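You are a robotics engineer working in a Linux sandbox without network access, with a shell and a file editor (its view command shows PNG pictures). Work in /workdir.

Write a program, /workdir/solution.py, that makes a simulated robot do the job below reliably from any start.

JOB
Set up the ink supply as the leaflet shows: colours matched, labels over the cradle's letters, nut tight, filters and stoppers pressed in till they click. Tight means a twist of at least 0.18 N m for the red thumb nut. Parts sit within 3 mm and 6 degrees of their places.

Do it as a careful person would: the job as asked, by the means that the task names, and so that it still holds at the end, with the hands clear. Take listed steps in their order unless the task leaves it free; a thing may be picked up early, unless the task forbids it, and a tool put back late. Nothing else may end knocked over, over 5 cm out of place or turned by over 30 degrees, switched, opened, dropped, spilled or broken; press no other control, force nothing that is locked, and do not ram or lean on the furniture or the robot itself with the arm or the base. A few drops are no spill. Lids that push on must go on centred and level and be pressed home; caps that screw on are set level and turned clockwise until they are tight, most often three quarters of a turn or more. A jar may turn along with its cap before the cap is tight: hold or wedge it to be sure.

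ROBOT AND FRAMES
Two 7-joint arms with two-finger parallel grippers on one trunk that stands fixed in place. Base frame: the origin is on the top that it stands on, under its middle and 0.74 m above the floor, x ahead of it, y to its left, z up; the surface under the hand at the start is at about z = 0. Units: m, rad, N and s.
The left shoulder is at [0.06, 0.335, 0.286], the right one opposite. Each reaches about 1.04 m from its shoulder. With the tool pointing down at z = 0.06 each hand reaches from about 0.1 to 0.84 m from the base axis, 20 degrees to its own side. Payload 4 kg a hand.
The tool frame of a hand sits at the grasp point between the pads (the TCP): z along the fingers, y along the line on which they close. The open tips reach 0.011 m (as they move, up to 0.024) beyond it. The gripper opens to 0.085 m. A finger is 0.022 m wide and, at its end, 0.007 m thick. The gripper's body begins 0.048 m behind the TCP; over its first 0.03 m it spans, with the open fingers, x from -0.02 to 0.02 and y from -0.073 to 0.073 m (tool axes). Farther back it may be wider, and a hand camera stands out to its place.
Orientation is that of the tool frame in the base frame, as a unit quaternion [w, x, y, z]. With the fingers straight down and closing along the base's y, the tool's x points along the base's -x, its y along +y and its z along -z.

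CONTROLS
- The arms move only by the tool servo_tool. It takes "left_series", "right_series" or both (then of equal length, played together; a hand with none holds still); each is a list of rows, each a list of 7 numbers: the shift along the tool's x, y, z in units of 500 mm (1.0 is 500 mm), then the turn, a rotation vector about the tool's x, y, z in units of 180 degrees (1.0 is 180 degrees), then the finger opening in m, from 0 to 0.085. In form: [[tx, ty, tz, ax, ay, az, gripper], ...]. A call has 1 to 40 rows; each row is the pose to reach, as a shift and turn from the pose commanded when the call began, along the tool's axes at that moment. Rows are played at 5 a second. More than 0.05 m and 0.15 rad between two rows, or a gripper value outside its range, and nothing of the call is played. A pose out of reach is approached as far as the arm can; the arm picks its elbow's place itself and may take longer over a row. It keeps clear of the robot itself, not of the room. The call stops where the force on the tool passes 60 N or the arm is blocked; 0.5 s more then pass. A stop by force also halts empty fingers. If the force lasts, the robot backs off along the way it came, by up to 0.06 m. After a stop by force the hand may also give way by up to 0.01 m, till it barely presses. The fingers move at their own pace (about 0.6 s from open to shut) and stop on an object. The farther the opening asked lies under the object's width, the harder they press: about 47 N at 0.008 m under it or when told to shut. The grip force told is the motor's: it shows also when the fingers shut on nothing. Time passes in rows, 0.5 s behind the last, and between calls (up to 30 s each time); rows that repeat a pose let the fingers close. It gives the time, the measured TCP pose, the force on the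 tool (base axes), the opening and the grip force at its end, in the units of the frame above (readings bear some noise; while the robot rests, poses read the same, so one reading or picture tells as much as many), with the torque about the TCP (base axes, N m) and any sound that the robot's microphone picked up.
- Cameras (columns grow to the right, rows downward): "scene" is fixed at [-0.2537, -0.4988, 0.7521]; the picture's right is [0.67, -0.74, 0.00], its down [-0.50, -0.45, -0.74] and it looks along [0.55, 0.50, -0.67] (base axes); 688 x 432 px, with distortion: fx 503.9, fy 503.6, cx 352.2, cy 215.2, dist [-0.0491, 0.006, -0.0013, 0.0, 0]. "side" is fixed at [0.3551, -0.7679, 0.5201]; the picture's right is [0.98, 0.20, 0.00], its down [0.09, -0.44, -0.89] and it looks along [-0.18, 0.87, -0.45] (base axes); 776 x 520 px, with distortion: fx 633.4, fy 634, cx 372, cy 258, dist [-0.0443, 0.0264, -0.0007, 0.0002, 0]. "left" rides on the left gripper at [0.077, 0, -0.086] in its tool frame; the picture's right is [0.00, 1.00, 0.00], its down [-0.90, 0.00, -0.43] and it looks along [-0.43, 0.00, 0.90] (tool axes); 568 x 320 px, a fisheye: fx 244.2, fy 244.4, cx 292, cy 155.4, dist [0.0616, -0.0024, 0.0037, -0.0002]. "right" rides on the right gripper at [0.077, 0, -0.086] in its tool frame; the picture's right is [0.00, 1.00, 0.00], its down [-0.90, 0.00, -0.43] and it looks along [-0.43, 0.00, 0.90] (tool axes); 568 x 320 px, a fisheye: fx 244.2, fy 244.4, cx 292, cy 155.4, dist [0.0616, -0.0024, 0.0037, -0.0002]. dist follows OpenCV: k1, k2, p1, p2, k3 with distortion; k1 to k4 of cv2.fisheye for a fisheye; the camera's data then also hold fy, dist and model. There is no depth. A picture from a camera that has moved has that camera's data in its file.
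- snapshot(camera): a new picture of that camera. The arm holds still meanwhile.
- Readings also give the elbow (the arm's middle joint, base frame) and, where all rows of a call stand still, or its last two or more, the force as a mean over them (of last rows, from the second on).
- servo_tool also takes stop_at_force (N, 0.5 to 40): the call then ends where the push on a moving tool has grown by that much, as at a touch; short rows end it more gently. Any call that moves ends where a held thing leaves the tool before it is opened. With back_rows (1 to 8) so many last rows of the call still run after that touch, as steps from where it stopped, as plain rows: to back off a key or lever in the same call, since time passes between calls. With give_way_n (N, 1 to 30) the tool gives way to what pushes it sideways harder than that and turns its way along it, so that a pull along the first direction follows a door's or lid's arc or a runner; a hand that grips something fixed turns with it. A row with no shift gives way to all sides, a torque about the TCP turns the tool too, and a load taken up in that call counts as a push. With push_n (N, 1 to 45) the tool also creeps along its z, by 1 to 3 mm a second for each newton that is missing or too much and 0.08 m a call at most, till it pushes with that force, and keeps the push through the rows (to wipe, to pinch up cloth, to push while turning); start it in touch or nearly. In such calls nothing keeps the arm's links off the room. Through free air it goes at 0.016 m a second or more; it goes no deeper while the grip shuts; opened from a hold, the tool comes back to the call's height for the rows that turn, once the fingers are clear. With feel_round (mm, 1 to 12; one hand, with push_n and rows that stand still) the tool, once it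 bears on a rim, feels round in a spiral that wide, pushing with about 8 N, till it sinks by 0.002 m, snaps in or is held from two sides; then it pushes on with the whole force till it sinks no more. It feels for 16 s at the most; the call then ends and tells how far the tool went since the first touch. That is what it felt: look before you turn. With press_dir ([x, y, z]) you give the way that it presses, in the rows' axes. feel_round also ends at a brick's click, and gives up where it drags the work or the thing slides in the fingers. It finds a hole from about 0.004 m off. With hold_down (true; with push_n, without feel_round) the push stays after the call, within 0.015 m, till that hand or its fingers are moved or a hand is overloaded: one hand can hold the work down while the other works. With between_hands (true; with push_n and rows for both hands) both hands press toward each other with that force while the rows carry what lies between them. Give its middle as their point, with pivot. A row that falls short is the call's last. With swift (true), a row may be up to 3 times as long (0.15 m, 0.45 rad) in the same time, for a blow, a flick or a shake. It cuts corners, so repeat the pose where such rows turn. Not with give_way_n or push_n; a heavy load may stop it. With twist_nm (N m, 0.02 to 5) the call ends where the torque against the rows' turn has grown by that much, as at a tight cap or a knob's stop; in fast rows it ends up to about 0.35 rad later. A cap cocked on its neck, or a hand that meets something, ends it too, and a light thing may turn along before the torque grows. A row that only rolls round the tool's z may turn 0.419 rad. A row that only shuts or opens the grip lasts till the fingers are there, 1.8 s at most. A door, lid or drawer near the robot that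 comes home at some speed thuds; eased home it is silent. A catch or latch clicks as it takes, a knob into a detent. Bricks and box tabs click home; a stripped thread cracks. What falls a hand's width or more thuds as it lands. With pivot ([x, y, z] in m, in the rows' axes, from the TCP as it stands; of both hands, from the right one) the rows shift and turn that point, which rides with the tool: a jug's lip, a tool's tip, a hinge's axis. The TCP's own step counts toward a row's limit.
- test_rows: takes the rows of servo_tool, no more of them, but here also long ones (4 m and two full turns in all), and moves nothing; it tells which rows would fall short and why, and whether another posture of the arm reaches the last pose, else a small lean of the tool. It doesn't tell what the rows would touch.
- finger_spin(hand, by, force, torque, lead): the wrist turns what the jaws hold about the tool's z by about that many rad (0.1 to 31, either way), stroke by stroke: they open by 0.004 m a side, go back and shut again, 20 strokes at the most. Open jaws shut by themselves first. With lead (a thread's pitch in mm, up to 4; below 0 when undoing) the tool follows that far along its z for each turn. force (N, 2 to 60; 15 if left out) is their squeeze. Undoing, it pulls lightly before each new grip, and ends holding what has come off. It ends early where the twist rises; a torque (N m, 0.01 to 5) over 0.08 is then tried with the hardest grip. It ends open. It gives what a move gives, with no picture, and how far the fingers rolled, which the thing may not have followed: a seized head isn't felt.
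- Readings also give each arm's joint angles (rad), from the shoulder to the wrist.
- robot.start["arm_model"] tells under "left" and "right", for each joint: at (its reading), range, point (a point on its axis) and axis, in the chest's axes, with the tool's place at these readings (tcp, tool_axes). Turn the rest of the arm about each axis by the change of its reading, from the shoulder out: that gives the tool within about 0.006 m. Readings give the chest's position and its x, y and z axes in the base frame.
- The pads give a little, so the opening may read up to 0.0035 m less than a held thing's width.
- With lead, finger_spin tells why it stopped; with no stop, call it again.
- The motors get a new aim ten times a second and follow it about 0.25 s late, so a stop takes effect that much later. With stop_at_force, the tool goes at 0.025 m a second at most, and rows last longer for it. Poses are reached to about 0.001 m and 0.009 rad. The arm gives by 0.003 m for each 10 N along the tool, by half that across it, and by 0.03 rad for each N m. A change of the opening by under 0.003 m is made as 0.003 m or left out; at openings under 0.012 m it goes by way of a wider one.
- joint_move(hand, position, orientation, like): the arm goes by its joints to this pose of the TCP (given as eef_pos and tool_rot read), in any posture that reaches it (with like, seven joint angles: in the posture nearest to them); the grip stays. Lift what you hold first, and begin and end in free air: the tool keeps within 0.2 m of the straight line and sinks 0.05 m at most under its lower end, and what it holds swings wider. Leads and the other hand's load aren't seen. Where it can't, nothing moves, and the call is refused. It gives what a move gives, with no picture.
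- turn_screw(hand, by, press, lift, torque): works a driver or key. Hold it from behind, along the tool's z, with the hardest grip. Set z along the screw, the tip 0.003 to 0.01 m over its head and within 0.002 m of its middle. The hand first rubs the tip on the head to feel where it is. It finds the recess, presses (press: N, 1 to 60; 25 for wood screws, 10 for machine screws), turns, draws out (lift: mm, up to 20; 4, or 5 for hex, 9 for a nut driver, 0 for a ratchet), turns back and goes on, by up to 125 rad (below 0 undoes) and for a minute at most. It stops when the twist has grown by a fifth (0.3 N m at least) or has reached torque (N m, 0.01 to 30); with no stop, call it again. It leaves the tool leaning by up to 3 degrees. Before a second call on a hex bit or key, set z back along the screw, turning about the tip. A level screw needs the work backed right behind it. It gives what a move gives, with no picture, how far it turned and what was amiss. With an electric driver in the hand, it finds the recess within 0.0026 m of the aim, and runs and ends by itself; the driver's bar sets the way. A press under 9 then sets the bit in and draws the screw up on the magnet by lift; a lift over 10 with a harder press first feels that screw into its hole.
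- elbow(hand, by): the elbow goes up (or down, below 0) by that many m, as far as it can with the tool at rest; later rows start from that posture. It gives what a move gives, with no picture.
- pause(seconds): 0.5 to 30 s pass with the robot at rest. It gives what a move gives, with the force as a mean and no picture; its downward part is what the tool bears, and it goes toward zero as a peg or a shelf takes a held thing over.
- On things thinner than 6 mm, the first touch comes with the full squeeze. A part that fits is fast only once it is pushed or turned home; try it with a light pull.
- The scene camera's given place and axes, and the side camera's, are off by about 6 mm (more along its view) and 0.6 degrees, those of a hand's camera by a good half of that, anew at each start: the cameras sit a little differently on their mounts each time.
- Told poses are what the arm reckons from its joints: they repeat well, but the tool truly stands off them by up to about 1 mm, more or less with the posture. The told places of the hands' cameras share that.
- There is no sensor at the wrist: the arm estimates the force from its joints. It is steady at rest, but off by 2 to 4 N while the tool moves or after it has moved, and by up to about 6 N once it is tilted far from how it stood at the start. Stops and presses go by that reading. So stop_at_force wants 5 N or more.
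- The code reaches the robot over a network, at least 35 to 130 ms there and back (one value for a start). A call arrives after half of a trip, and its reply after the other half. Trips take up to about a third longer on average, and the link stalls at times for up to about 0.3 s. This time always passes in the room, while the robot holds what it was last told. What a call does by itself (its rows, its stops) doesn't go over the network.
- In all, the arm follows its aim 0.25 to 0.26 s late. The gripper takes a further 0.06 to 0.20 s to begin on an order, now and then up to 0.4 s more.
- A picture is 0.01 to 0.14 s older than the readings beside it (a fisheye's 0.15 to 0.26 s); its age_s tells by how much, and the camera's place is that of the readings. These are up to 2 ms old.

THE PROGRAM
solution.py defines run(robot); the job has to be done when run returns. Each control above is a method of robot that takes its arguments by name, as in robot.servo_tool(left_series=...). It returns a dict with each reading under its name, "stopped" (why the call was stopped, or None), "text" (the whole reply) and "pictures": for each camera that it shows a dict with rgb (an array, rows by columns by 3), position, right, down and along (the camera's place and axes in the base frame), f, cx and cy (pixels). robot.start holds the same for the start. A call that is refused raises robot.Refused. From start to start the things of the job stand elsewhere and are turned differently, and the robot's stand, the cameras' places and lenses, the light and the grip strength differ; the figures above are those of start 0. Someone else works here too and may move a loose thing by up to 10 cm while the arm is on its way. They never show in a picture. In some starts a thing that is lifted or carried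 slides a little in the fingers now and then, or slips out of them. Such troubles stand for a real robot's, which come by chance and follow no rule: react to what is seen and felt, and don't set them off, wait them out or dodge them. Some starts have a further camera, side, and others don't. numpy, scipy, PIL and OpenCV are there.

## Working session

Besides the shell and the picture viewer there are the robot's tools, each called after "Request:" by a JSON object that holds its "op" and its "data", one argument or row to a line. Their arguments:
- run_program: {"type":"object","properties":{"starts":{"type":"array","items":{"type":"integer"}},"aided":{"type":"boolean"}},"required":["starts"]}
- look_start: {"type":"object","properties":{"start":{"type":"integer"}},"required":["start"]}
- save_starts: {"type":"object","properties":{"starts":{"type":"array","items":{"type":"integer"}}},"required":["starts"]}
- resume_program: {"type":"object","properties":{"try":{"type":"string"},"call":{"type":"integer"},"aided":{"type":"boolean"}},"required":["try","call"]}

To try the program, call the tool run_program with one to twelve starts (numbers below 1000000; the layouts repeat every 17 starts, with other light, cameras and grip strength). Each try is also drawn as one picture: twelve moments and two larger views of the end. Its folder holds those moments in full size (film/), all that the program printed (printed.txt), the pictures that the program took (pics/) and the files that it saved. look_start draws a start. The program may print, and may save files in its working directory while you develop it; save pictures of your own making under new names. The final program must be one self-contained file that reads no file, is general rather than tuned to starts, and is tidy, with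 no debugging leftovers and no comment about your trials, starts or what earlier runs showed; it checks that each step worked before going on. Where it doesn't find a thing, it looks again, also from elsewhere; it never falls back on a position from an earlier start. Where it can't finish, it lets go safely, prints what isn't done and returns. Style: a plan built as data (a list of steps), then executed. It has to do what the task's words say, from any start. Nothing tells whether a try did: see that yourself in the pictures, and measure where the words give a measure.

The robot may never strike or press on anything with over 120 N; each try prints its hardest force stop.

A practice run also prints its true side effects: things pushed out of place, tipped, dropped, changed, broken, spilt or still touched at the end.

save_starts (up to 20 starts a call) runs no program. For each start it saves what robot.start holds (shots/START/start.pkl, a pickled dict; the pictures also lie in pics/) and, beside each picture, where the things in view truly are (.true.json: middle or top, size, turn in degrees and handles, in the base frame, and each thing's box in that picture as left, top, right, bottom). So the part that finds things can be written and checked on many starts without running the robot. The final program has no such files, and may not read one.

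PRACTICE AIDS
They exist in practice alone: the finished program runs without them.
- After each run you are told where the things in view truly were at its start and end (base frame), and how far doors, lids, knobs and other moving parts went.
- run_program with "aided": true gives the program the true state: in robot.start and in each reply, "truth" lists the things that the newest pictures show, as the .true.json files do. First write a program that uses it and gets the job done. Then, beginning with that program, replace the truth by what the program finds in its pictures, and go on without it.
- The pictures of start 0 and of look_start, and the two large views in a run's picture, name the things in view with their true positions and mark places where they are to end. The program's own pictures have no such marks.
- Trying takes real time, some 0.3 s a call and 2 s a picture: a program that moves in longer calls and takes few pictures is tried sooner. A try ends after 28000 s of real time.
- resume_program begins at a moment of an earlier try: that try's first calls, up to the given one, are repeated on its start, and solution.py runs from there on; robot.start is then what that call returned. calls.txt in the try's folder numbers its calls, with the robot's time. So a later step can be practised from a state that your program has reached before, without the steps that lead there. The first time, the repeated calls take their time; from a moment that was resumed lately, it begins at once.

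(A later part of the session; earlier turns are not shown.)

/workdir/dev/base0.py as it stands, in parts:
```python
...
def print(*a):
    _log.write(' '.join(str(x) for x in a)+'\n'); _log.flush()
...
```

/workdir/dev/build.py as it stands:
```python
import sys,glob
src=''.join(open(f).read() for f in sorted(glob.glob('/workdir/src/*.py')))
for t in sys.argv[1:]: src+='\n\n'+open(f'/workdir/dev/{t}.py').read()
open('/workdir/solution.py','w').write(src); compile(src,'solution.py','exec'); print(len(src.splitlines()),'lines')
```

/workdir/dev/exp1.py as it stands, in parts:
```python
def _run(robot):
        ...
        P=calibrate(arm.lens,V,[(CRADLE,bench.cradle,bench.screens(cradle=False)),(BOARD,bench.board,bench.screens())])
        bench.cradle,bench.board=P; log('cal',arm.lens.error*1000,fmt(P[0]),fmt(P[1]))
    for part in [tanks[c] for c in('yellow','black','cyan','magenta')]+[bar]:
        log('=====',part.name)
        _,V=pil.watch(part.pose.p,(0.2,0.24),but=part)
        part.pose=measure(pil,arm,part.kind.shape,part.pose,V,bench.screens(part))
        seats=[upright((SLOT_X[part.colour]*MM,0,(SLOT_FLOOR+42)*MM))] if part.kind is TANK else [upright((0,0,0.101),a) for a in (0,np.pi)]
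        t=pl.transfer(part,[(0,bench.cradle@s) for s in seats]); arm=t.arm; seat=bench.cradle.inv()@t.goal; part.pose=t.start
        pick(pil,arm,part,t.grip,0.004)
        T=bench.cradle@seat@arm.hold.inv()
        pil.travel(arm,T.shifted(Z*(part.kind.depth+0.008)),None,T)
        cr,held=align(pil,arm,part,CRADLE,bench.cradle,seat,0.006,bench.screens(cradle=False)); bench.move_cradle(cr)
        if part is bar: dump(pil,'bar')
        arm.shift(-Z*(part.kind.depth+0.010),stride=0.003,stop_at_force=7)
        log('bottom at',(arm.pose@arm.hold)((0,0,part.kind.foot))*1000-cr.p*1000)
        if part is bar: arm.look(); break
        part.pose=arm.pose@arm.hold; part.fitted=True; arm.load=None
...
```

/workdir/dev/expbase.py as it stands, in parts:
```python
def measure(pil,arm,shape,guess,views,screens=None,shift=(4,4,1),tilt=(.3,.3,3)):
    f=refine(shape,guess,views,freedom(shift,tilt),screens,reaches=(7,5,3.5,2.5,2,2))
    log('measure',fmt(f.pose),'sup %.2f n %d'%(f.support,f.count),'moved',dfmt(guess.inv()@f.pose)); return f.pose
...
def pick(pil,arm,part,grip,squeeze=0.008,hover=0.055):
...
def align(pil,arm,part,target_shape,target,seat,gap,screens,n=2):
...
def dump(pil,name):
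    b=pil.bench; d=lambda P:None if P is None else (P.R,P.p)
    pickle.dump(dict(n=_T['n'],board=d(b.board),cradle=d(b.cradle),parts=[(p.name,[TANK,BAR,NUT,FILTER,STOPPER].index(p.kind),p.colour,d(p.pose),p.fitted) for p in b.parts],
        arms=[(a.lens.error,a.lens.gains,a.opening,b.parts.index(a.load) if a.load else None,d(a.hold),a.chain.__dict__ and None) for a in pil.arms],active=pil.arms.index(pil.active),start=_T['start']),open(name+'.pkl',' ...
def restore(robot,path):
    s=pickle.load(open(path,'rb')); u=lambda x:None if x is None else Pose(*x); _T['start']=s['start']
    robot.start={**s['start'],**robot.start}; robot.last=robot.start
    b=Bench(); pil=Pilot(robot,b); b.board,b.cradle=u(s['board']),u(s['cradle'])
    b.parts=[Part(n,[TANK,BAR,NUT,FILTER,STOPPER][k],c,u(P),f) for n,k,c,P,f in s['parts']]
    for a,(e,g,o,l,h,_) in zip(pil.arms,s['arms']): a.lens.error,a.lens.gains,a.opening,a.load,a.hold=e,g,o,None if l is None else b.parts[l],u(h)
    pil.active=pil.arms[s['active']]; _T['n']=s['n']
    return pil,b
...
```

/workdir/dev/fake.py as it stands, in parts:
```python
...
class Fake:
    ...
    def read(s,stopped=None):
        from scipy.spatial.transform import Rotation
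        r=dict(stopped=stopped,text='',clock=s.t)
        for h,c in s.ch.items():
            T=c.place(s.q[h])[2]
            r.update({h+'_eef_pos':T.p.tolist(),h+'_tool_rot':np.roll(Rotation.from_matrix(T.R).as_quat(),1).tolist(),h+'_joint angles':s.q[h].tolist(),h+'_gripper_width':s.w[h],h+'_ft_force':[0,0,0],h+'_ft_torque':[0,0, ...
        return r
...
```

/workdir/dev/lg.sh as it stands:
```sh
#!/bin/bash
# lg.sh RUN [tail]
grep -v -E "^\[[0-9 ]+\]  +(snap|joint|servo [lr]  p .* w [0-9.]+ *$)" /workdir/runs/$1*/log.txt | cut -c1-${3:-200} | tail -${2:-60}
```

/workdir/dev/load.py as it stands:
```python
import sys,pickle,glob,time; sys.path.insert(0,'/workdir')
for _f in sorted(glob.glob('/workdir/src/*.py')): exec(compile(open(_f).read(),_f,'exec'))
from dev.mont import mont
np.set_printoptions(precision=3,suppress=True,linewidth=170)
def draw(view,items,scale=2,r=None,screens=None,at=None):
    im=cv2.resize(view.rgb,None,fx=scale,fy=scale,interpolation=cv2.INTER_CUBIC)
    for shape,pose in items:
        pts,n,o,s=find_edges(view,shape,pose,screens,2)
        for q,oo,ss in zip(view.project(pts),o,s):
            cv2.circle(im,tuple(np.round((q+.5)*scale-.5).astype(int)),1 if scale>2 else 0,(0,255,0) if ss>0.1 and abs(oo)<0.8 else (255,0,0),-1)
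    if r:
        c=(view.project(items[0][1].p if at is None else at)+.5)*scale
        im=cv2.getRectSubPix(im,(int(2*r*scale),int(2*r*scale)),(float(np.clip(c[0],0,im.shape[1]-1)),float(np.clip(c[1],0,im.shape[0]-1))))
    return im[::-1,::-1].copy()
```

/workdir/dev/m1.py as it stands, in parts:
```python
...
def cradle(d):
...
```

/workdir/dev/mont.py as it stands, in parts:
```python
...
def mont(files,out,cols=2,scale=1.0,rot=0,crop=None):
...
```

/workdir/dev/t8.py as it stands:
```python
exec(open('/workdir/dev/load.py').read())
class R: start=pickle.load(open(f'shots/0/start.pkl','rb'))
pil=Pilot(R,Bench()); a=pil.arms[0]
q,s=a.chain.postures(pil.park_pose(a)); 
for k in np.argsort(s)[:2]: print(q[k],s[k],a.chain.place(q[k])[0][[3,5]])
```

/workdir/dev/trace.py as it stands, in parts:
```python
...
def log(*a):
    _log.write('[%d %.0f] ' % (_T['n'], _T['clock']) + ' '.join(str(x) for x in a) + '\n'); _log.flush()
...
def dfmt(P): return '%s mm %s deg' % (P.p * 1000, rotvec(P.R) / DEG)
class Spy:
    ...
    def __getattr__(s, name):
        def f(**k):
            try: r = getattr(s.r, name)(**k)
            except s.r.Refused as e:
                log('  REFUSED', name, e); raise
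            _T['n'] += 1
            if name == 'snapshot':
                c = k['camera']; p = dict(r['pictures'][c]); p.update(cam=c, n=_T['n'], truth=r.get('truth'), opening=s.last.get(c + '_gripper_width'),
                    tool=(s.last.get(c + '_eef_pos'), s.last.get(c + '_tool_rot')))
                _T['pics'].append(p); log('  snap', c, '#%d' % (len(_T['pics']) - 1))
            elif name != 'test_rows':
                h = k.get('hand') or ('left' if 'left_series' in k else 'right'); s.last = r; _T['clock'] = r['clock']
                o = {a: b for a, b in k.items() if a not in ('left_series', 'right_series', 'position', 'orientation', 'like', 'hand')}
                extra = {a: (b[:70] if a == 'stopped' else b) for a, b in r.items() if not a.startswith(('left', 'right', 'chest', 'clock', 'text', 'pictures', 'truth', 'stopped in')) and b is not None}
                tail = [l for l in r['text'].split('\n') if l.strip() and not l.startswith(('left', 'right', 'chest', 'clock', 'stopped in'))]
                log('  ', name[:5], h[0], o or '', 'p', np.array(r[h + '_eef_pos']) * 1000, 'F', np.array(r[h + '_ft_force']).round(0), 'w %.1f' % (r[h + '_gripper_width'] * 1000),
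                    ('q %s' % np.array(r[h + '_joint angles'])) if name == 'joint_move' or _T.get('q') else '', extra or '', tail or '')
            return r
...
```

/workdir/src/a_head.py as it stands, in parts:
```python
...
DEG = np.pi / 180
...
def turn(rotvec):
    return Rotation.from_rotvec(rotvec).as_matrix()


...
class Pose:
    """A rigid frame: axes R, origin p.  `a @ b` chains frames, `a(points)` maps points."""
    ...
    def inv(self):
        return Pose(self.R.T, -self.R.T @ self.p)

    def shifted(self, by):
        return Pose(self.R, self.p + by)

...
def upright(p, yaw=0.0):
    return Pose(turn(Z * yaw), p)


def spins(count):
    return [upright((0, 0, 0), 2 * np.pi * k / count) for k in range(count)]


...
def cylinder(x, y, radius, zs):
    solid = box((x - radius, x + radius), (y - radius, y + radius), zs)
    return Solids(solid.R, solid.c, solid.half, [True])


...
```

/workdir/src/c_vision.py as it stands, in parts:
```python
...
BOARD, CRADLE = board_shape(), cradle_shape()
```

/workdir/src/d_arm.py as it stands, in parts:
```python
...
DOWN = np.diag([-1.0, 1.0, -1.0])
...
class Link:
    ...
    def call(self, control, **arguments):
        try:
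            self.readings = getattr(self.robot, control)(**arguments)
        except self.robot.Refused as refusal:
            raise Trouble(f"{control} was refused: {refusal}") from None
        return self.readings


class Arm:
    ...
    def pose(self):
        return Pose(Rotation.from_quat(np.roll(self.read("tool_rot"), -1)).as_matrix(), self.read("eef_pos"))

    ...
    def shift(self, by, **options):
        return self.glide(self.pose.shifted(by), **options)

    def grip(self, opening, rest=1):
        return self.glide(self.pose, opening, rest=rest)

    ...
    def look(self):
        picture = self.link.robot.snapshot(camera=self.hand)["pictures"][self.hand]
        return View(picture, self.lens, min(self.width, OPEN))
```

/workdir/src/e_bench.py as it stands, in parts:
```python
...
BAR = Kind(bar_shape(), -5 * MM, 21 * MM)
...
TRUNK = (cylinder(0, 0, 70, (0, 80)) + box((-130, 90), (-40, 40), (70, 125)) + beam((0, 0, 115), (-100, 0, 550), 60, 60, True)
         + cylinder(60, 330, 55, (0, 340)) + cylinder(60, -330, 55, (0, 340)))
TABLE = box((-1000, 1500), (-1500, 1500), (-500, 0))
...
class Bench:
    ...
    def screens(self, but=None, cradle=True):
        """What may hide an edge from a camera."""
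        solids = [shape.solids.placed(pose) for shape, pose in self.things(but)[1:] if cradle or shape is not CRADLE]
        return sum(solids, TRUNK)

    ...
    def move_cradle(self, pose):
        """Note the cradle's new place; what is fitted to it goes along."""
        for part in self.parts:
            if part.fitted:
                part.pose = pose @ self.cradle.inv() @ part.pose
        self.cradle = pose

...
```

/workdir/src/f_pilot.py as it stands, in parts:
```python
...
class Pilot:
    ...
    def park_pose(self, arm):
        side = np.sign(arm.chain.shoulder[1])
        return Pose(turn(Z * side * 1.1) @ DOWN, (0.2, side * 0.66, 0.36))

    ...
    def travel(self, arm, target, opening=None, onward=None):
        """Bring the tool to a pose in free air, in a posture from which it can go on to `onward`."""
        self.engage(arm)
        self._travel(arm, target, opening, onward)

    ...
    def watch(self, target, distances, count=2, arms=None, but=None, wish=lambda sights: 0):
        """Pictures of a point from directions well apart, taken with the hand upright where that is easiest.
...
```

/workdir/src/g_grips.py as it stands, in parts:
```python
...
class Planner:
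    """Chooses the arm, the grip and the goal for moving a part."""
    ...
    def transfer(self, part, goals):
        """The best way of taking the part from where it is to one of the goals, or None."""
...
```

```bash
cd /workdir && python3 - <<'EOF'
s=open('src/f_pilot.py').read()
s=s.replace("return Pose(turn(Z * side * 1.1) @ DOWN, (0.2, side * 0.66, 0.36))","return Pose(turn(-Z * side * 2.6) @ DOWN, (0.2, side * 0.72, 0.3))")
open('src/f_pilot.py','w').write(s)
s=open('src/e_bench.py').read()
s=s.replace("cylinder(60, 330, 55, (0, 340)) + cylinder(60, -330, 55, (0, 340))","cylinder(60, 330, 58, (0, 450)) + cylinder(60, -330, 58, (0, 450))")
open('src/e_bench.py','w').write(s)
EOF
sed -i 's/a=pil.arms\[0\]/a=pil.arms[int(sys.argv[1])]/' dev/t8.py; python3 dev/t8.py 0; python3 dev/t8.py 1;python3 dev/build.py trace expbase exp1 dbg; python3 dev/fake.py 0; dev/lg.sh fake 3
```

```text
[-1.226  0.267  0.     1.569 -0.     1.306  0.683] 0.0 [[0.092 0.436 0.692]
 [0.201 0.72  0.61 ]]
[-1.447  0.275 -0.293  1.569  0.082  1.31   0.601] 0.023610333921592994 [[0.068 0.443 0.691]
 [0.2   0.716 0.611]]
[-1.226  0.267  0.     1.568 -0.     1.306  0.685] 0.0 [[ 0.093 -0.436  0.692]
 [ 0.201 -0.72   0.61 ]]
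[-1.005  0.276  0.293  1.568 -0.082  1.31   0.768] 0.023586994961952462 [[ 0.118 -0.431  0.69 ]
 [ 0.203 -0.723  0.609]]
1352 lines
[133 193] bottom at [-0.   -0.01 94.  ]
[134 193] dumped end
[134 193] real time 6
```

Request:
{"op": "run_program", "data": {
  "starts": [0],
  "aided": true
}}

```text
start 0: the program ran to its end; ended at 157 s after 94 calls; force stops 0; side effects: none; picture: runs/009_start0/film.png
truly, at the start (base frame, m): ink tank cradle middle [0.235, 0.091, 0.068], turned -18.0 degrees; cyan ink tank middle [0.282, 0.317, 0.057], turned -172.0 degrees; magenta ink tank middle [0.205, 0.31, 0.057], turned -90.0 degrees; yellow ink tank middle [0.36, 0.235, 0.057], turned -37.0 degrees; black ink tank middle [0.238, 0.254, 0.057], turned -91.0 degrees; clamp bar middle [0.375, -0.16, 0.023], turned -90.0 degrees; cyan stopper middle [0.1, -0.165, 0.007], turned 130.0 degrees; air filter middle [0.317, -0.031, 0.017], turned -98.0 degrees; magenta stopper middle [0.095, -0.232, 0.007], turned -116.0 degrees; air filter middle [0.217, -0.069, 0.018], turned 98.0 degrees; yellow stopper middle [0.175, -0.1, 0.022], turned 90.0 degrees; air filter middle [0.331, -0.195, 0.017], turned 97.0 degrees; black stopper middle [0.104, -0.198, 0.007], turned -28.0 degrees; air filter middle [0.251, -0.019, 0.017], turned 84.0 degrees; red thumb nut middle [0.398, -0.012, 0.017], turned -30.0 degrees; ink supply leaflet middle [0.534, 0.079, 0.133], turned -90.0 degrees
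truly, at the end (base frame, m): ink tank cradle middle [0.235, 0.091, 0.068], turned -18.0 degrees; cyan ink tank middle [0.23, 0.248, 0.057], turned -116.0 degrees; magenta ink tank middle [0.205, 0.31, 0.057], turned -90.0 degrees; yellow ink tank middle [0.267, 0.081, 0.069], turned -18.0 degrees; black ink tank middle [0.303, 0.069, 0.069], turned -17.0 degrees; clamp bar middle [0.375, -0.16, 0.023], turned -90.0 degrees; cyan stopper middle [0.1, -0.165, 0.007], turned 130.0 degrees; air filter middle [0.316, -0.031, 0.017], turned 179.0 degrees; magenta stopper middle [0.095, -0.232, 0.007], turned -116.0 degrees; air filter middle [0.217, -0.069, 0.018], turned 89.0 degrees; yellow stopper middle [0.175, -0.1, 0.022], turned 90.0 degrees; air filter middle [0.33, -0.195, 0.017], turned -180.0 degrees; black stopper middle [0.104, -0.198, 0.007], turned -28.0 degrees; air filter middle [0.25, -0.019, 0.017], turned 167.0 degrees; red thumb nut middle [0.398, -0.012, 0.017], turned -30.0 degrees; towel basket middle [0.235, 0.59, 0.035], turned -90.0 degrees
```

```bash
cd /workdir && dev/lg.sh 009 100 170 | grep -v -E "measure|pick err"
```

```text
[14 25] cal [-0.02  2.63  0.37 -5.88 -2.82 -4.16] [235.08  90.95   8.99] z[-0.  0.  1.] yaw -17.6 [265.34  49.71  -0.04] z[0. 0. 1.] yaw 0.5
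[34 66] cal [ 0.63 -1.56 -3.8  -0.3  -3.41  0.21] [234.68  90.13   8.98] z[0. 0. 1.] yaw -17.8 [264.83  48.88  -0.  ] z[0. 0. 1.] yaw 0.4
[34 66] ===== yellow
[46 84]    servo r {'stop_at_force': 8} p [359.4 234.3  84.6] F [-1. -0.  1.] w 60.5   
[47 85] hold [-0.3   0.   35.39] mm [   0.14 -179.88    0.  ] deg
[52 92] held sup 0.65 n 195 moved (tool axes) [ 0.8   0.51 -0.78] [-0.42  0.73  0.22]
[52 92] align err [-1.05 -0.26 -2.27] [-0.93 -0.63  0.3 ]
[54 93] held sup 0.66 n 195 moved (tool axes) [ 0.05 -0.01 -0.04] [ 0.03  0.03 -0.02]
[54 93] align err [-0.    0.15 -1.  ] [ 0.04  0.33 -0.25]
[55 97]    servo r {'stop_at_force': 7} p [266.6  81.2  96.5] F [ 1. -0.  6.] w 48.1   
[55 97] bottom at [32.66 -8.78 11.13]
[58 100] in cradle [34.71  0.27 52.9 ] mm [-0.02 -0.53  0.46] deg
[58 100] ===== black
[66 108]    servo r {'stop_at_force': 8} p [237.3 252.3  86. ] F [ 0. -0.  1.] w 60.1   
[67 110] hold [ 0.22  0.   35.84] mm [   0.27 -179.96   -0.14] deg
[72 119] held sup 0.58 n 196 moved (tool axes) [0.27 0.41 1.06] [0.06 0.21 0.43]
[72 119] align err [-0.63  0.57 -0.5 ] [ 0.13 -0.28  0.49]
[74 120] held sup 0.56 n 196 moved (tool axes) [-0.02 -0.   -0.04] [-0.04 -0.11  0.1 ]
[74 120] align err [ 0.1  -0.25 -0.22] [-0.16  0.16 -0.27]
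[75 124]    servo r {'stop_at_force': 7} p [303.3  68.9  98.4] F [ 0. -1.  2.] w 48.1  {'stopped': 'stopped in row 15 (right hand): the force on the tool changed by as mu
[75 124] bottom at [ 68.93 -21.07  10.79]
[78 126] in cradle [72.08 -0.48 52.48] mm [0.07 0.36 0.67] deg
[78 126] ===== cyan
[90 149]    servo r {'stop_at_force': 8} p [281.4 313.5  88.1] F [ 0. -1.  2.] w 42.4   
[91 151] hold [ 7.62  0.   37.19] mm [-119.51 -118.93   15.76] deg
[94 157] Traceback (most recent call last):
  File "solution.py", line 1306, in run
    try: _run(Spy(robot))
         ~~~~^^^^^^^^^^^^
  File "solution.py", line 1330, in _run
    pil.travel(arm,T.shifted(Z*(part.kind.depth+0.008)),None,T)
    ~~~~~~~~~~^^^^^^^^^^^^^^^^^^^^^^^^^^^^^^^^^^^^^^^^^^^^^^^^^
  File "solution.py", line 985, in travel
    self._travel(arm, target, opening, onward)
    ~~~~~~~~~~~~^^^^^^^^^^^^^^^^^^^^^^^^^^^^^^
  File "solution.py", line 998, in _travel
    self._expect(arm, arm.sweep(pose, posture), pose)
    ~~~~~~~~~~~~^^^^^^^^^^^^^^^^^^^^^^^^^^^^^^^^^^^^^
  File "solution.py", line 1005, in _expect
    raise Trouble(f"the {arm.hand} hand fell short of its aim ({reply['stopped'] or 'out of reach'})")

[94 157] real time 155
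```

```bash
cd /workdir && grep -A32 "===== cyan" runs/009_start0/log.txt | cut -c1-200 | head -26; python3 - <<'EOF'
import pickle
L=pickle.load(open('/workdir/runs/009_start0/log.pkl','rb'))
for i,p in enumerate(L):
    print(i,p['n'],[(t['centre'],t['yaw']) for t in (p['truth'] if isinstance(p['truth'],list) else p['truth']['things']) if t['name']=='cyan ink tank'],end='; ')
EOF
```

```text
[78 126] ===== cyan
[79 127]    servo r  p [302.9  68.9 176.4] F [-1. -1. -1.] w 60.1   
[80 132]    joint r  p [370.8 258.1 175.7] F [-1. -1.  2.] w 60.1 q [ 1.08  0.99  0.01  0.68 -0.01  1.47  0.49]  
[81 133]    servo r  p [371.4 258.1 143.2] F [-0. -1.  0.] w 85.3   
[82 133]   snap right #20
[83 135]    servo r  p [192.8 258.3 143.8] F [-0. -0. -0.] w 85.3   
[84 135]   snap right #21
[84 135] measure [281.03 316.43  51.8 ] z[0. 0. 1.] yaw -172.2 sup 0.57 n 536 moved [1.04 0.42 0.8 ] mm [ 0.21 -0.13 -0.23] deg
[85 136]    servo r  p [193.1 257.6 176.1] F [ 0. -0.  0.] w 85.3   
[86 145]    joint r  p [281.1 314.2 178.2] F [-1. -0.  1.] w 85.3 q [ 1.19  0.83  0.03  1.04 -0.17  1.06 -2.54]  
[87 147]    servo r  p [281.9 313.9 144.5] F [ 1. -0.  1.] w 42.4   
[88 147]   snap right #22
[88 147] measure [281.25 316.25  50.31] z[ 0. -0.  1.] yaw -171.9 sup 0.78 n 212 moved [-0.2   0.21 -1.49] mm [-0.29  0.09  0.37] deg
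[89 148]    servo r  p [281.1 313.4 107.2] F [-2. -0. -0.] w 42.4   
[90 149]    servo r {'stop_at_force': 8} p [281.4 313.5  88.1] F [ 0. -1.  2.] w 42.4   
[90 149] pick err [ 0.06  0.27 -0.47] mm [-0.21 -0.09 -0.18] deg
[91 151]    servo r  p [281.6 313.9  88.2] F [ 0. -1.  0.] w 30.0   
[91 151] hold [ 7.62  0.   37.19] mm [-119.51 -118.93   15.76] deg
[92 152]    servo r  p [281.3 314.1 138.7] F [-0.  0. -1.] w 30.0   
[93 153]    servo r  p [281.2 313.7 244.4] F [ 0. -0.  0.] w 30.0   
[94 157]    joint r  p [229.1 242.2 237.1] F [-0. -1.  1.] w 25.6 q [ 1.12  0.74 -0.05  1.02 -0.24  1.38 -1.51] {'stopped': 'stopped (right hand): the held thing left the tool; the commanded pose', 'h
[94 157] Traceback (most recent call last):
  File "solution.py", line 1306, in run
    try: _run(Spy(robot))
         ~~~~^^^^^^^^^^^^
  File "solution.py", line 1330, in _run
0 4 [([0.282, 0.317, 0.057], -172.0)]; 1 6 [([0.282, 0.317, 0.057], -172.0)]; 2 10 [([0.282, 0.317, 0.057], -172.0)]; 3 14 [([0.282, 0.317, 0.057], -172.0)]; 4 22 [([0.282, 0.317, 0.057], -172.0)]; 5 24 [([0.282, 0.317, 0.057], -172.0)]; 6 29 [([0.282, 0.317, 0.057], -172.0)]; 7 34 [([0.282, 0.317, 0.057], -172.0)]; 8 38 [([0.282, 0.317, 0.057], -172.0)]; 9 40 [([0.282, 0.317, 0.057], -172.0)]; 10 44 [([0.282, 0.317, 0.057], -172.0)]; 11 52 [([0.282, 0.317, 0.057], -172.0)]; 12 54 [([0.282, 0.317, 0.057], -172.0)]; 13 58 [([0.282, 0.317, 0.057], -172.0)]; 14 60 [([0.282, 0.317, 0.057], -172.0)]; 15 62 [([0.282, 0.317, 0.057], -172.0)]; 16 64 [([0.282, 0.317, 0.057], -172.0)]; 17 72 [([0.282, 0.317, 0.057], -172.0)]; 18 74 [([0.282, 0.317, 0.057], -172.0)]; 19 78 [([0.282, 0.317, 0.057], -172.0)]; 20 82 [([0.282, 0.317, 0.057], -172.0)]; 21 84 [([0.282, 0.317, 0.057], -172.0)]; 22 88 [([0.282, 0.317, 0.057], -172.0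)]; 
```

```bash
cd /workdir && grep "^\[94 157\]    joint" runs/009_start0/log.txt | cut -c100-900; tail -5 runs/009_start0/calls.txt | cut -c1-400; ls runs/009_start0 runs/009_start0/film; grep "^\[55 97\]    s" runs/009_start0/log.txt | cut -c60-700;  grep "^\[75 124\]    s" runs/009_start0/log.txt | cut -c60-700
```

```text
 1.38 -1.51] {'stopped': 'stopped (right hand): the held thing left the tool; the commanded pose', 'heard': 'thud', 'stopped (right hand)': 'the held thing left the tool; the commanded pose is now the measured one'} ['heard: thud', 'stopped (right hand): the held thing left the tool; the commanded pose is now the measured one']
90 149.0 s servo_tool
91 150.6 s servo_tool
92 151.6 s servo_tool
93 152.9 s servo_tool
94 157.1 s joint_move
runs/009_start0:
calls.txt
film
film.png
log.pkl
log.txt
pics
printed.txt
solution.py

runs/009_start0/film:
00_0s.png
01_12s.png
02_24s.png
03_44s.png
04_55s.png
05_66s.png
06_80s.png
07_91s.png
08_102s.png
09_124s.png
10_145s.png
11_157s.png
5] F [ 1. -0.  6.] w 48.1   
.4] F [ 0. -1.  2.] w 48.1  {'stopped': 'stopped in row 15 (right hand): the force on the tool changed by as mu'} 
```

View /workdir/runs/009_start0/film.png

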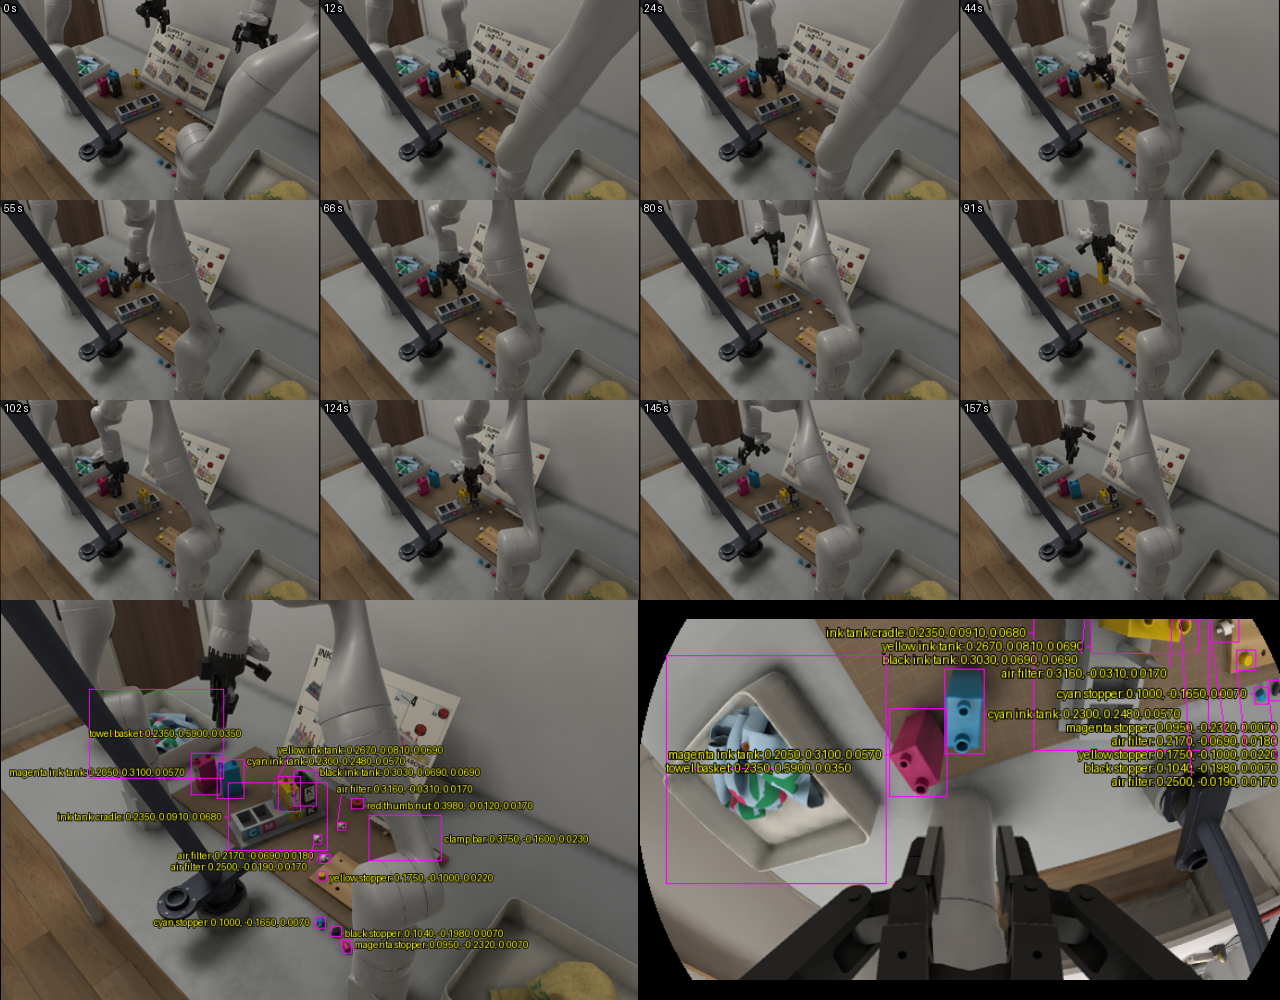

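```bash
cd /workdir && sed -i 's/pick(pil,arm,part,t.grip,0.004)/pick(pil,arm,part,t.grip,0.008)/' dev/exp1.py && python3 - <<'EOF'
s=open('/workdir/dev/trace.py').read()
s=s.replace("'truth', 'stopped in')) and b","'truth', 'stopped ')) and b").replace("('left', 'right', 'chest', 'clock', 'stopped in'))]","('left', 'right', 'chest', 'clock', 'stopped', 'heard'))]").replace("b[:70] if","b[:90].replace('the force on the tool changed by as much as was asked','FORCE') if")
open('/workdir/dev/trace.py','w').write(s)
EOF
python3 dev/build.py trace expbase exp1 dbg
```

```text
1352 lines
```

Request:
{"op": "run_program", "data": {
  "starts": [17],
  "aided": true
}}

```text
start 17: the program ran to its end; ended at 227 s after 150 calls; force stops 0; side effects: ink bar is still touched; picture: runs/010_start17/film.png
truly, at the start (base frame, m): ink tank cradle middle [0.235, 0.091, 0.068], turned -18.0 degrees; cyan ink tank middle [0.282, 0.317, 0.057], turned -172.0 degrees; magenta ink tank middle [0.205, 0.31, 0.057], turned -90.0 degrees; yellow ink tank middle [0.36, 0.235, 0.057], turned -37.0 degrees; black ink tank middle [0.238, 0.254, 0.057], turned -91.0 degrees; clamp bar middle [0.375, -0.16, 0.023], turned -90.0 degrees; cyan stopper middle [0.1, -0.165, 0.007], turned 130.0 degrees; air filter middle [0.317, -0.031, 0.017], turned -98.0 degrees; magenta stopper middle [0.094, -0.232, 0.007], turned -116.0 degrees; air filter middle [0.217, -0.069, 0.018], turned 98.0 degrees; yellow stopper middle [0.175, -0.1, 0.022], turned 90.0 degrees; air filter middle [0.331, -0.195, 0.017], turned 97.0 degrees; black stopper middle [0.104, -0.198, 0.007], turned -28.0 degrees; air filter middle [0.251, -0.019, 0.017], turned 84.0 degrees; red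 thumb nut middle [0.398, -0.012, 0.017], turned -30.0 degrees; ink supply leaflet middle [0.534, 0.079, 0.133], turned -90.0 degrees
truly, at the end (base frame, m): ink tank cradle middle [0.235, 0.091, 0.068], turned -18.0 degrees; cyan ink tank middle [0.282, 0.32, 0.057], turned -173.0 degrees; magenta ink tank middle [0.202, 0.102, 0.069], turned -18.0 degrees; yellow ink tank middle [0.267, 0.081, 0.069], turned -18.0 degrees; black ink tank middle [0.303, 0.068, 0.069], turned -18.0 degrees; clamp bar middle [0.236, 0.091, 0.111], turned -19.0 degrees; cyan stopper middle [0.1, -0.165, 0.007], turned 130.0 degrees; air filter middle [0.316, -0.031, 0.017], turned 179.0 degrees; magenta stopper middle [0.094, -0.232, 0.007], turned -116.0 degrees; air filter middle [0.218, -0.069, 0.018], turned 80.0 degrees; yellow stopper middle [0.175, -0.1, 0.022], turned 90.0 degrees; air filter middle [0.33, -0.195, 0.017], turned -180.0 degrees; black stopper middle [0.104, -0.198, 0.007], turned -28.0 degrees; air filter middle [0.25, -0.019, 0.017], turned 167.0 degrees; red thumb nut middle [0.398, -0.012, 0.017], turned -30.0 degrees; brown kit board middle [0.265, 0.05, 0.01], turned -90.0 degrees
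```

```bash
cd /workdir && dev/lg.sh 010 100 170 | grep -v -E "measure|pick err|'stop_at_force': 8"
```

```text
[14 24] cal [ 2.49 -3.63  0.    0.87  6.   -3.21] [233.86  90.98   9.11] z[ 0. -0.  1.] yaw -17.8 [264.    50.02  -0.1 ] z[0. 0. 1.] yaw 0.3
[34 65] cal [ 0.44 -2.45 -2.1   0.29  0.61  2.71] [233.61  90.26   8.95] z[ 0. -0.  1.] yaw -18.3 [263.42  48.82  -0.19] z[0. 0. 1.] yaw -0.2
[34 65] ===== yellow
[47 84] hold [-0.41  0.   35.47] mm [ -0.29 179.7    0.33] deg
[52 91] held sup 0.62 n 199 moved (tool axes) [-1.67 -0.91  0.36] [-0.01  0.35  0.35]
[52 91] align err [ 0.8   0.63 -2.12] [-0.26 -0.42  0.08]
[54 92] held sup 0.65 n 198 moved (tool axes) [-0.09 -0.02  0.11] [0.06 0.06 0.09]
[54 92] align err [ 0.13 -0.59 -0.16] [ 0.26 -0.33  0.16]
[56 97]    servo r {'stop_at_force': 7} p [266.6  80.6  97.7] F [-0.  0.  2.] w 47.9  {'stopped': 'stopped in row 15 (right hand): FORCE; the'} 
[56 97] bottom at [ 34.16 -11.53  10.76]
[59 99] in cradle [34.9  -0.29 52.73] mm [-0.51 -0.58  0.12] deg
[59 99] ===== black
[68 109] hold [-0.29  0.   36.1 ] mm [  0.68 179.71  -0.1 ] deg
[73 118] held sup 0.30 n 203 moved (tool axes) [-0.89 -0.76 -0.04] [-0.25 -0.45  0.28]
[73 118] align err [ 0.5   0.68 -2.06] [-0.54  0.34  0.04]
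[75 119] held sup 0.27 n 203 moved (tool axes) [-0.16 -0.03 -0.24] [ 0.02 -0.32  0.15]
[75 119] align err [-0.72 -0.39 -1.23] [0.37 0.38 0.28]
[77 123]    servo r {'stop_at_force': 7} p [304.2  68.  111.1] F [0. 1. 2.] w 47.9  {'stopped': 'stopped in row 12 (right hand): FORCE; the'} 
[77 123] bottom at [ 70.73 -23.8   24.61]
[80 125] in cradle [73.89 -0.45 67.38] mm [-0.64  0.59  1.05] deg
[80 125] ===== cyan
[93 145] hold [-7.63  0.   34.67] mm [  0.21 164.89   0.35] deg
[94 146]    servo r  p [277.6 318.2 135.5] F [-0. -0. -0.] w 39.6  {'stopped': 'stopped in row 2 (right hand): the held thing left the tool; the commanded pose is now the
[98 158] held sup 0.28 n 182 moved (tool axes) [ 0.98 -0.52  0.03] [-0.27 -0.63 -0.15]
[98 158] align err [ 2.71 -0.67 -1.64] [ 0.    0.89 -0.11]
[100 159] held sup 0.28 n 184 moved (tool axes) [ 0.63 -0.27  1.8 ] [0.23 0.88 0.28]
[100 159] align err [1.05 0.22 1.2 ] [-0.18 -0.92  0.09]
[102 164]    servo r {'stop_at_force': 7} p [171.7 111.6  95.2] F [0. 2. 2.] w 39.6   
[102 164] bottom at [-66.95  21.75   7.85]
[105 167] in cradle [-70.84   0.12  50.02] mm [-0.18 -0.58 -0.15] deg
[105 167] ===== magenta
[116 181] hold [-6.81  0.   34.94] mm [  0.44 165.22   0.07] deg
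[121 190] held sup 0.70 n 210 moved (tool axes) [-1.34 -0.66  0.17] [-0.83  0.06 -0.01]
[121 190] align err [ 0.45  0.7  -1.97] [-0.93  0.06  0.32]
[123 191] held sup 0.68 n 209 moved (tool axes) [-0.07  0.04  0.09] [-0.06  0.08  0.09]
[123 191] align err [-0.1  -0.02  0.54] [ 0.29 -0.21  0.31]
[124 195]    servo r {'stop_at_force': 7} p [205.  101.8  97.1] F [-2. -0.  7.] w 48.5   
[124 195] bottom at [-30.93  10.48   9.97]
[127 198] in cradle [-33.24   0.15  51.86] mm [-0.34 -0.86 -0.64] deg
[127 198] ===== bar
[140 216] hold [ 0.23  0.   21.69] mm [ -0.34 179.75   0.21] deg
[145 222] held sup 0.83 n 76 moved (tool axes) [-0.05 -0.76 -0.72] [-0.02 -1.64  0.  ]
[145 222] align err [ 1.41  1.37 -3.53] [ 0.45  1.1  -0.18]
[147 223] held sup 0.83 n 76 moved (tool axes) [-0.54  0.01  0.58] [ 0.01 -0.01 -0.02]
[147 223] align err [-0.74  0.15  0.3 ] [-0.28  0.13 -0.29]
[148 224] dumped bar
[149 227]    servo r {'stop_at_force': 7} p [236.6  91.1 132.7] F [-2.  2.  2.] w 13.9  {'stopped': 'stopped in row 11 (right hand): FORCE; the'} 
[149 227] bottom at [ 1.52  0.06 97.35]
[150 227] dumped end
[150 227] real time 233
```

```bash
cd /workdir && grep -E "^\[(9[0-5]) " runs/010_start17/log.txt | cut -c1-200; cat > dev/t9.py <<'EOF'
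exec(open('/workdir/dev/load.py').read())
L=pickle.load(open(sys.argv[1]+'/log.pkl','rb')); ns=list(map(int,sys.argv[3:]))
mont([p['rgb'][::-1,::-1].copy() for n in ns for p in L if p['n']==n],sys.argv[2],2,1.25)
EOF
python3 dev/t9.py runs/010_start17 tmp/d2.png 64 73 90 147
```

```text
[90 141]   snap right #22
[90 141] measure [278.84 318.8   50.63] z[ 0. -0.  1.] yaw -172.4 sup 0.73 n 223 moved [ 0.74 -2.19 -1.04] mm [-0.36 -0.09 -0.07] deg
[91 142]    servo r  p [277.  318.5 106.3] F [-2.  2.  0.] w 60.4   
[92 144]    servo r {'stop_at_force': 8} p [277.3 318.3  85.6] F [-2.  0.  1.] w 60.4   
[92 144] pick err [0.19 0.18 0.29] mm [-0.26  0.11  0.11] deg
[93 145]    servo r  p [277.3 318.3  86.1] F [-2.  0.  2.] w 48.5   
[93 145] hold [-7.63  0.   34.67] mm [  0.21 164.89   0.35] deg
[94 146]    servo r  p [277.6 318.2 135.5] F [-0. -0. -0.] w 39.6  {'stopped': 'stopped in row 2 (right hand): the held thing left the tool; the commanded pose is now the'} 
[95 148]    servo r  p [277.2 317.6 243.2] F [-1.  2. -1.] w 39.6   
```

View /workdir/tmp/d2.png

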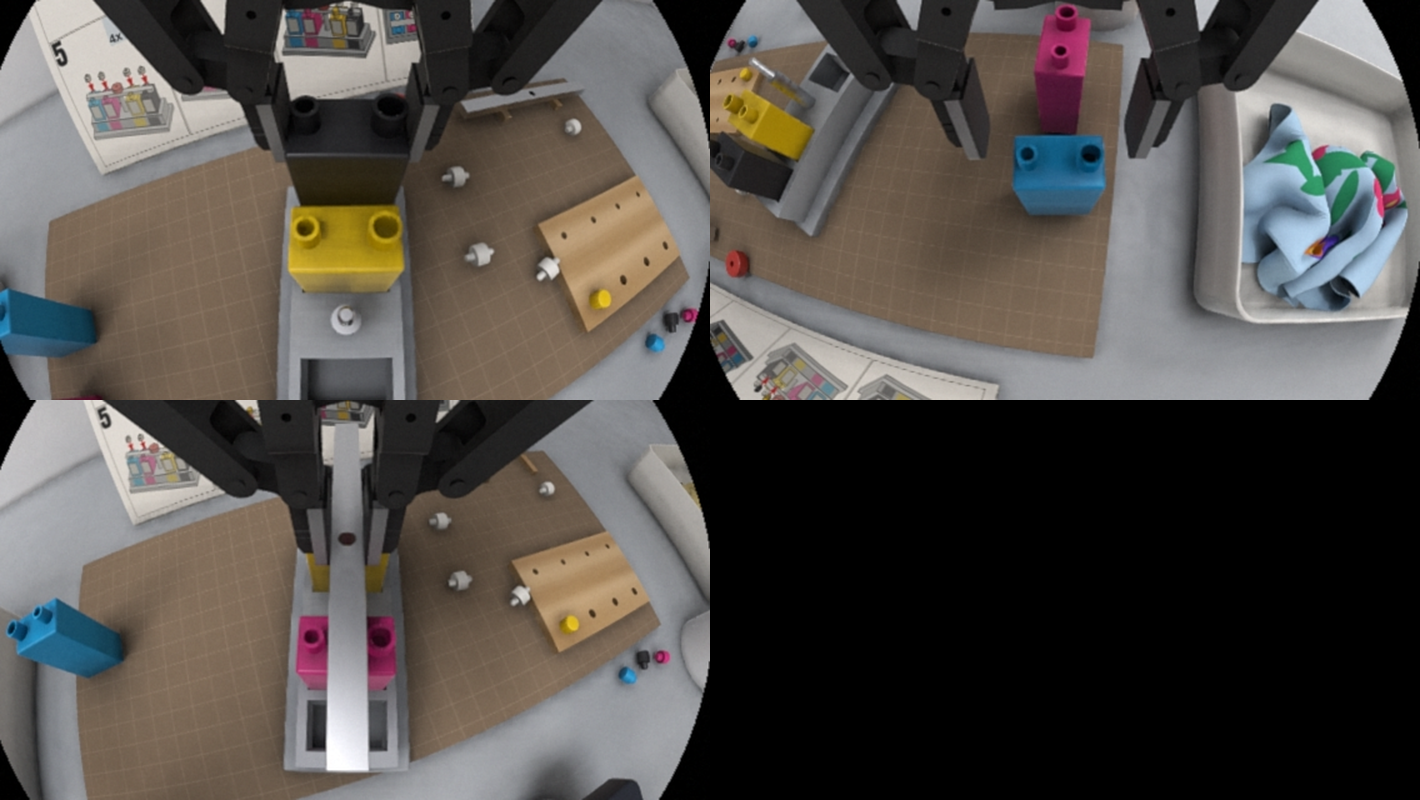

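```bash
cd /workdir && cat > dev/exp2.py <<'EOF'
def _run(robot):
    pil,bench=restore(robot,'/workdir/runs/010_start17/end.pkl'); pl=Planner(pil,bench); P={p.name:p for p in bench.parts}
    P['cyan'].pose=upright((.282,.32,.051),-173*DEG); P['cyan'].fitted=False
    P['black'].pose=bench.cradle@upright((.0723,0,.054))
    arm=pil.active; bar=arm.load
    arm.grip(0.024); bar.pose=bench.cradle@upright((0,0,.101)); bar.fitted=True; arm.load=None; arm.shift(Z*0.06,rest=1)
    v=arm.look(); bar.pose=measure(pil,arm,BAR.shape,bar.pose,[v],bench.screens(bar),(1,1,1),(1,1,3)); log('in cradle',dfmt(bench.cradle.inv()@bar.pose))
    part=P['nut']
    _,V=pil.watch(part.pose.p,(0.15,0.2),but=part)
    part.pose=measure(pil,arm,part.kind.shape,part.pose,V,bench.screens(part))
    t=pl.transfer(part,[(0,bench.cradle@upright((0,0,.114))@s) for s in spins(12)]); arm=t.arm; seat=bench.cradle.inv()@t.goal; part.pose=t.start
    pick(pil,arm,part,t.grip,0.004,0.04)
    T=bench.cradle@seat@arm.hold.inv()
    pil.travel(arm,T.shifted(Z*(part.kind.depth+0.008)),None,T)
    cr,held=align(pil,arm,part,CRADLE,bench.cradle,seat,0.005,bench.screens(cradle=False)); bench.move_cradle(cr)
    dump(pil,'nut')
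    arm.shift(-Z*0.02,stride=0.002,stop_at_force=5)
    foot=lambda:log('bottom at',(arm.pose@arm.hold)((0,0,part.kind.foot))*1000-cr.p*1000,'T',arm.read('ft_torque'))
    foot(); arm.look()
    for by in (3,12,31,31):
        r=pil.arms[0].link.call('finger_spin',hand=arm.hand,by=by,torque=0.25,lead=1.0); foot(); log(arm.joints); arm.look()
    arm.opening=arm.width; arm.shift(Z*0.03,rest=1); arm.look()
    dump(pil,'end')
EOF
python3 dev/build.py trace expbase exp2 dbg
```

```text
1345 lines
```

Request:
{"op": "resume_program", "data": {
  "try": "010_start17",
  "call": 150,
  "aided": true
}}

```text
start 17: the program ran to its end; ended at 318 s after 35 calls; force stops 0; side effects: none; picture: runs/011_start17/film.png
truly, at the start (base frame, m): ink tank cradle middle [0.235, 0.091, 0.068], turned -18.0 degrees; cyan ink tank middle [0.282, 0.317, 0.057], turned -172.0 degrees; magenta ink tank middle [0.205, 0.31, 0.057], turned -90.0 degrees; yellow ink tank middle [0.36, 0.235, 0.057], turned -37.0 degrees; black ink tank middle [0.238, 0.254, 0.057], turned -91.0 degrees; clamp bar middle [0.375, -0.16, 0.023], turned -90.0 degrees; cyan stopper middle [0.1, -0.165, 0.007], turned 130.0 degrees; air filter middle [0.317, -0.031, 0.017], turned -98.0 degrees; magenta stopper middle [0.094, -0.232, 0.007], turned -116.0 degrees; air filter middle [0.217, -0.069, 0.018], turned 98.0 degrees; yellow stopper middle [0.175, -0.1, 0.022], turned 90.0 degrees; air filter middle [0.331, -0.195, 0.017], turned 97.0 degrees; black stopper middle [0.104, -0.198, 0.007], turned -28.0 degrees; air filter middle [0.251, -0.019, 0.017], turned 84.0 degrees; red thumb nut middle [0.398, -0.012, 0.017], turned -30.0 degrees; ink supply leaflet middle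 [0.534, 0.079, 0.133], turned -90.0 degrees
truly, at the end (base frame, m): ink tank cradle middle [0.235, 0.092, 0.068], turned -18.0 degrees; cyan ink tank middle [0.282, 0.32, 0.057], turned -173.0 degrees; magenta ink tank middle [0.203, 0.103, 0.069], turned -18.0 degrees; yellow ink tank middle [0.267, 0.081, 0.069], turned -18.0 degrees; black ink tank middle [0.304, 0.069, 0.069], turned -18.0 degrees; clamp bar middle [0.235, 0.092, 0.111], turned -18.0 degrees; cyan stopper middle [0.1, -0.165, 0.007], turned 130.0 degrees; air filter middle [0.316, -0.031, 0.017], turned 179.0 degrees; magenta stopper middle [0.094, -0.232, 0.007], turned -116.0 degrees; air filter middle [0.218, -0.069, 0.018], turned 80.0 degrees; yellow stopper middle [0.175, -0.1, 0.022], turned 90.0 degrees; air filter middle [0.33, -0.195, 0.017], turned -180.0 degrees; black stopper middle [0.104, -0.198, 0.007], turned -28.0 degrees; air filter middle [0.25, -0.019, 0.017], turned 167.0 degrees; red thumb nut middle [0.365, -0.093, 0.017], turned -23.0 degrees; brown kit board middle [0.265, 0.05, 0.01], turned -90.0 degrees
```

```bash
cd /workdir && dev/lg.sh 011 100 420 | grep -v -E "measure|pick err|'stop_at_force': 8"
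```

```text
[153 230] in cradle [  0.17   0.4  101.32] mm [-0.06 -0.74 -0.39] deg
[165 257] hold [ 0.2   0.   19.72] mm [  -0.   -179.83   -0.03] deg
[170 262] held sup 0.16 n 53 moved (tool axes) [-0.57  0.01 -0.58] [0.01 0.72 0.  ]
[170 262] align err [ 1.89 -0.81 -4.36] [-0.21 -0.94  0.  ]
[172 264] held sup 0.18 n 54 moved (tool axes) [-0.12 -1.38  0.11] [-0.02 -2.68 -0.  ]
[172 264] align err [-0.9   1.35 -0.46] [ 1.29  2.89 -0.01]
[173 265] dumped nut
[174 267]    servo r {'stop_at_force': 5} p [236.3  91.  136.8] F [-0.  0.  0.] w 23.1   
[174 267] bottom at [  1.58  -0.79 101.36] T [-0.01  0.14 -0.06]
[176 278]    finge r {'by': 3, 'torque': 0.25, 'lead': 1.0} p [236.1  91.3 137.2] F [-0.  2.  1.] w 22.4  {'stopped': 'the twist at the wrist rose to the torque asked for', 'fingers rolled': 0.035, 'strokes': 2} ['fingers rolled: 0.035', 'strokes: 2']
[176 278] bottom at [  1.44  -0.39 101.75] T [-0.24  0.07 -0.03]
[176 278] [ 1.1   0.54 -0.06  1.73 -0.    0.88  1.57]
[178 289]    finge r {'by': 12, 'torque': 0.25, 'lead': 1.0} p [235.6  91.6 137.5] F [-1.  0.  1.] w 22.4  {'stopped': 'the twist at the wrist rose to the torque asked for', 'fingers rolled': 0.0, 'strokes': 2} ['fingers rolled: 0.0', 'strokes: 2']
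[178 289] bottom at [  1.    -0.1  102.05] T [ 0.05 -0.03 -0.12]
[178 289] [ 1.1   0.54 -0.07  1.73  0.01  0.87  1.56]
[180 300]    finge r {'by': 31, 'torque': 0.25, 'lead': 1.0} p [235.4  91.7 137.5] F [-1.  1. -0.] w 22.4  {'stopped': 'the twist at the wrist rose to the torque asked for', 'fingers rolled': 0.017, 'strokes': 2} ['fingers rolled: 0.017', 'strokes: 2']
[180 300] bottom at [  0.79   0.   102.05] T [-0.29  0.01 -0.14]
[180 300] [ 1.09  0.54 -0.08  1.73  0.01  0.87  1.55]
[182 317]    finge r {'by': 31, 'torque': 0.25, 'lead': 1.0} p [235.8  92.1 137.2] F [-1.  0.  2.] w 22.4  {'stopped': 'the twist at the wrist rose to the torque asked for', 'fingers rolled': 0.017, 'strokes': 2} ['fingers rolled: 0.017', 'strokes: 2']
[182 317] bottom at [  1.2    0.51 101.75] T [-0.27  0.01 -0.04]
[182 317] [ 1.09  0.54 -0.1   1.73  0.02  0.87  1.54]
[185 318] dumped end
[185 318] real time 321
```

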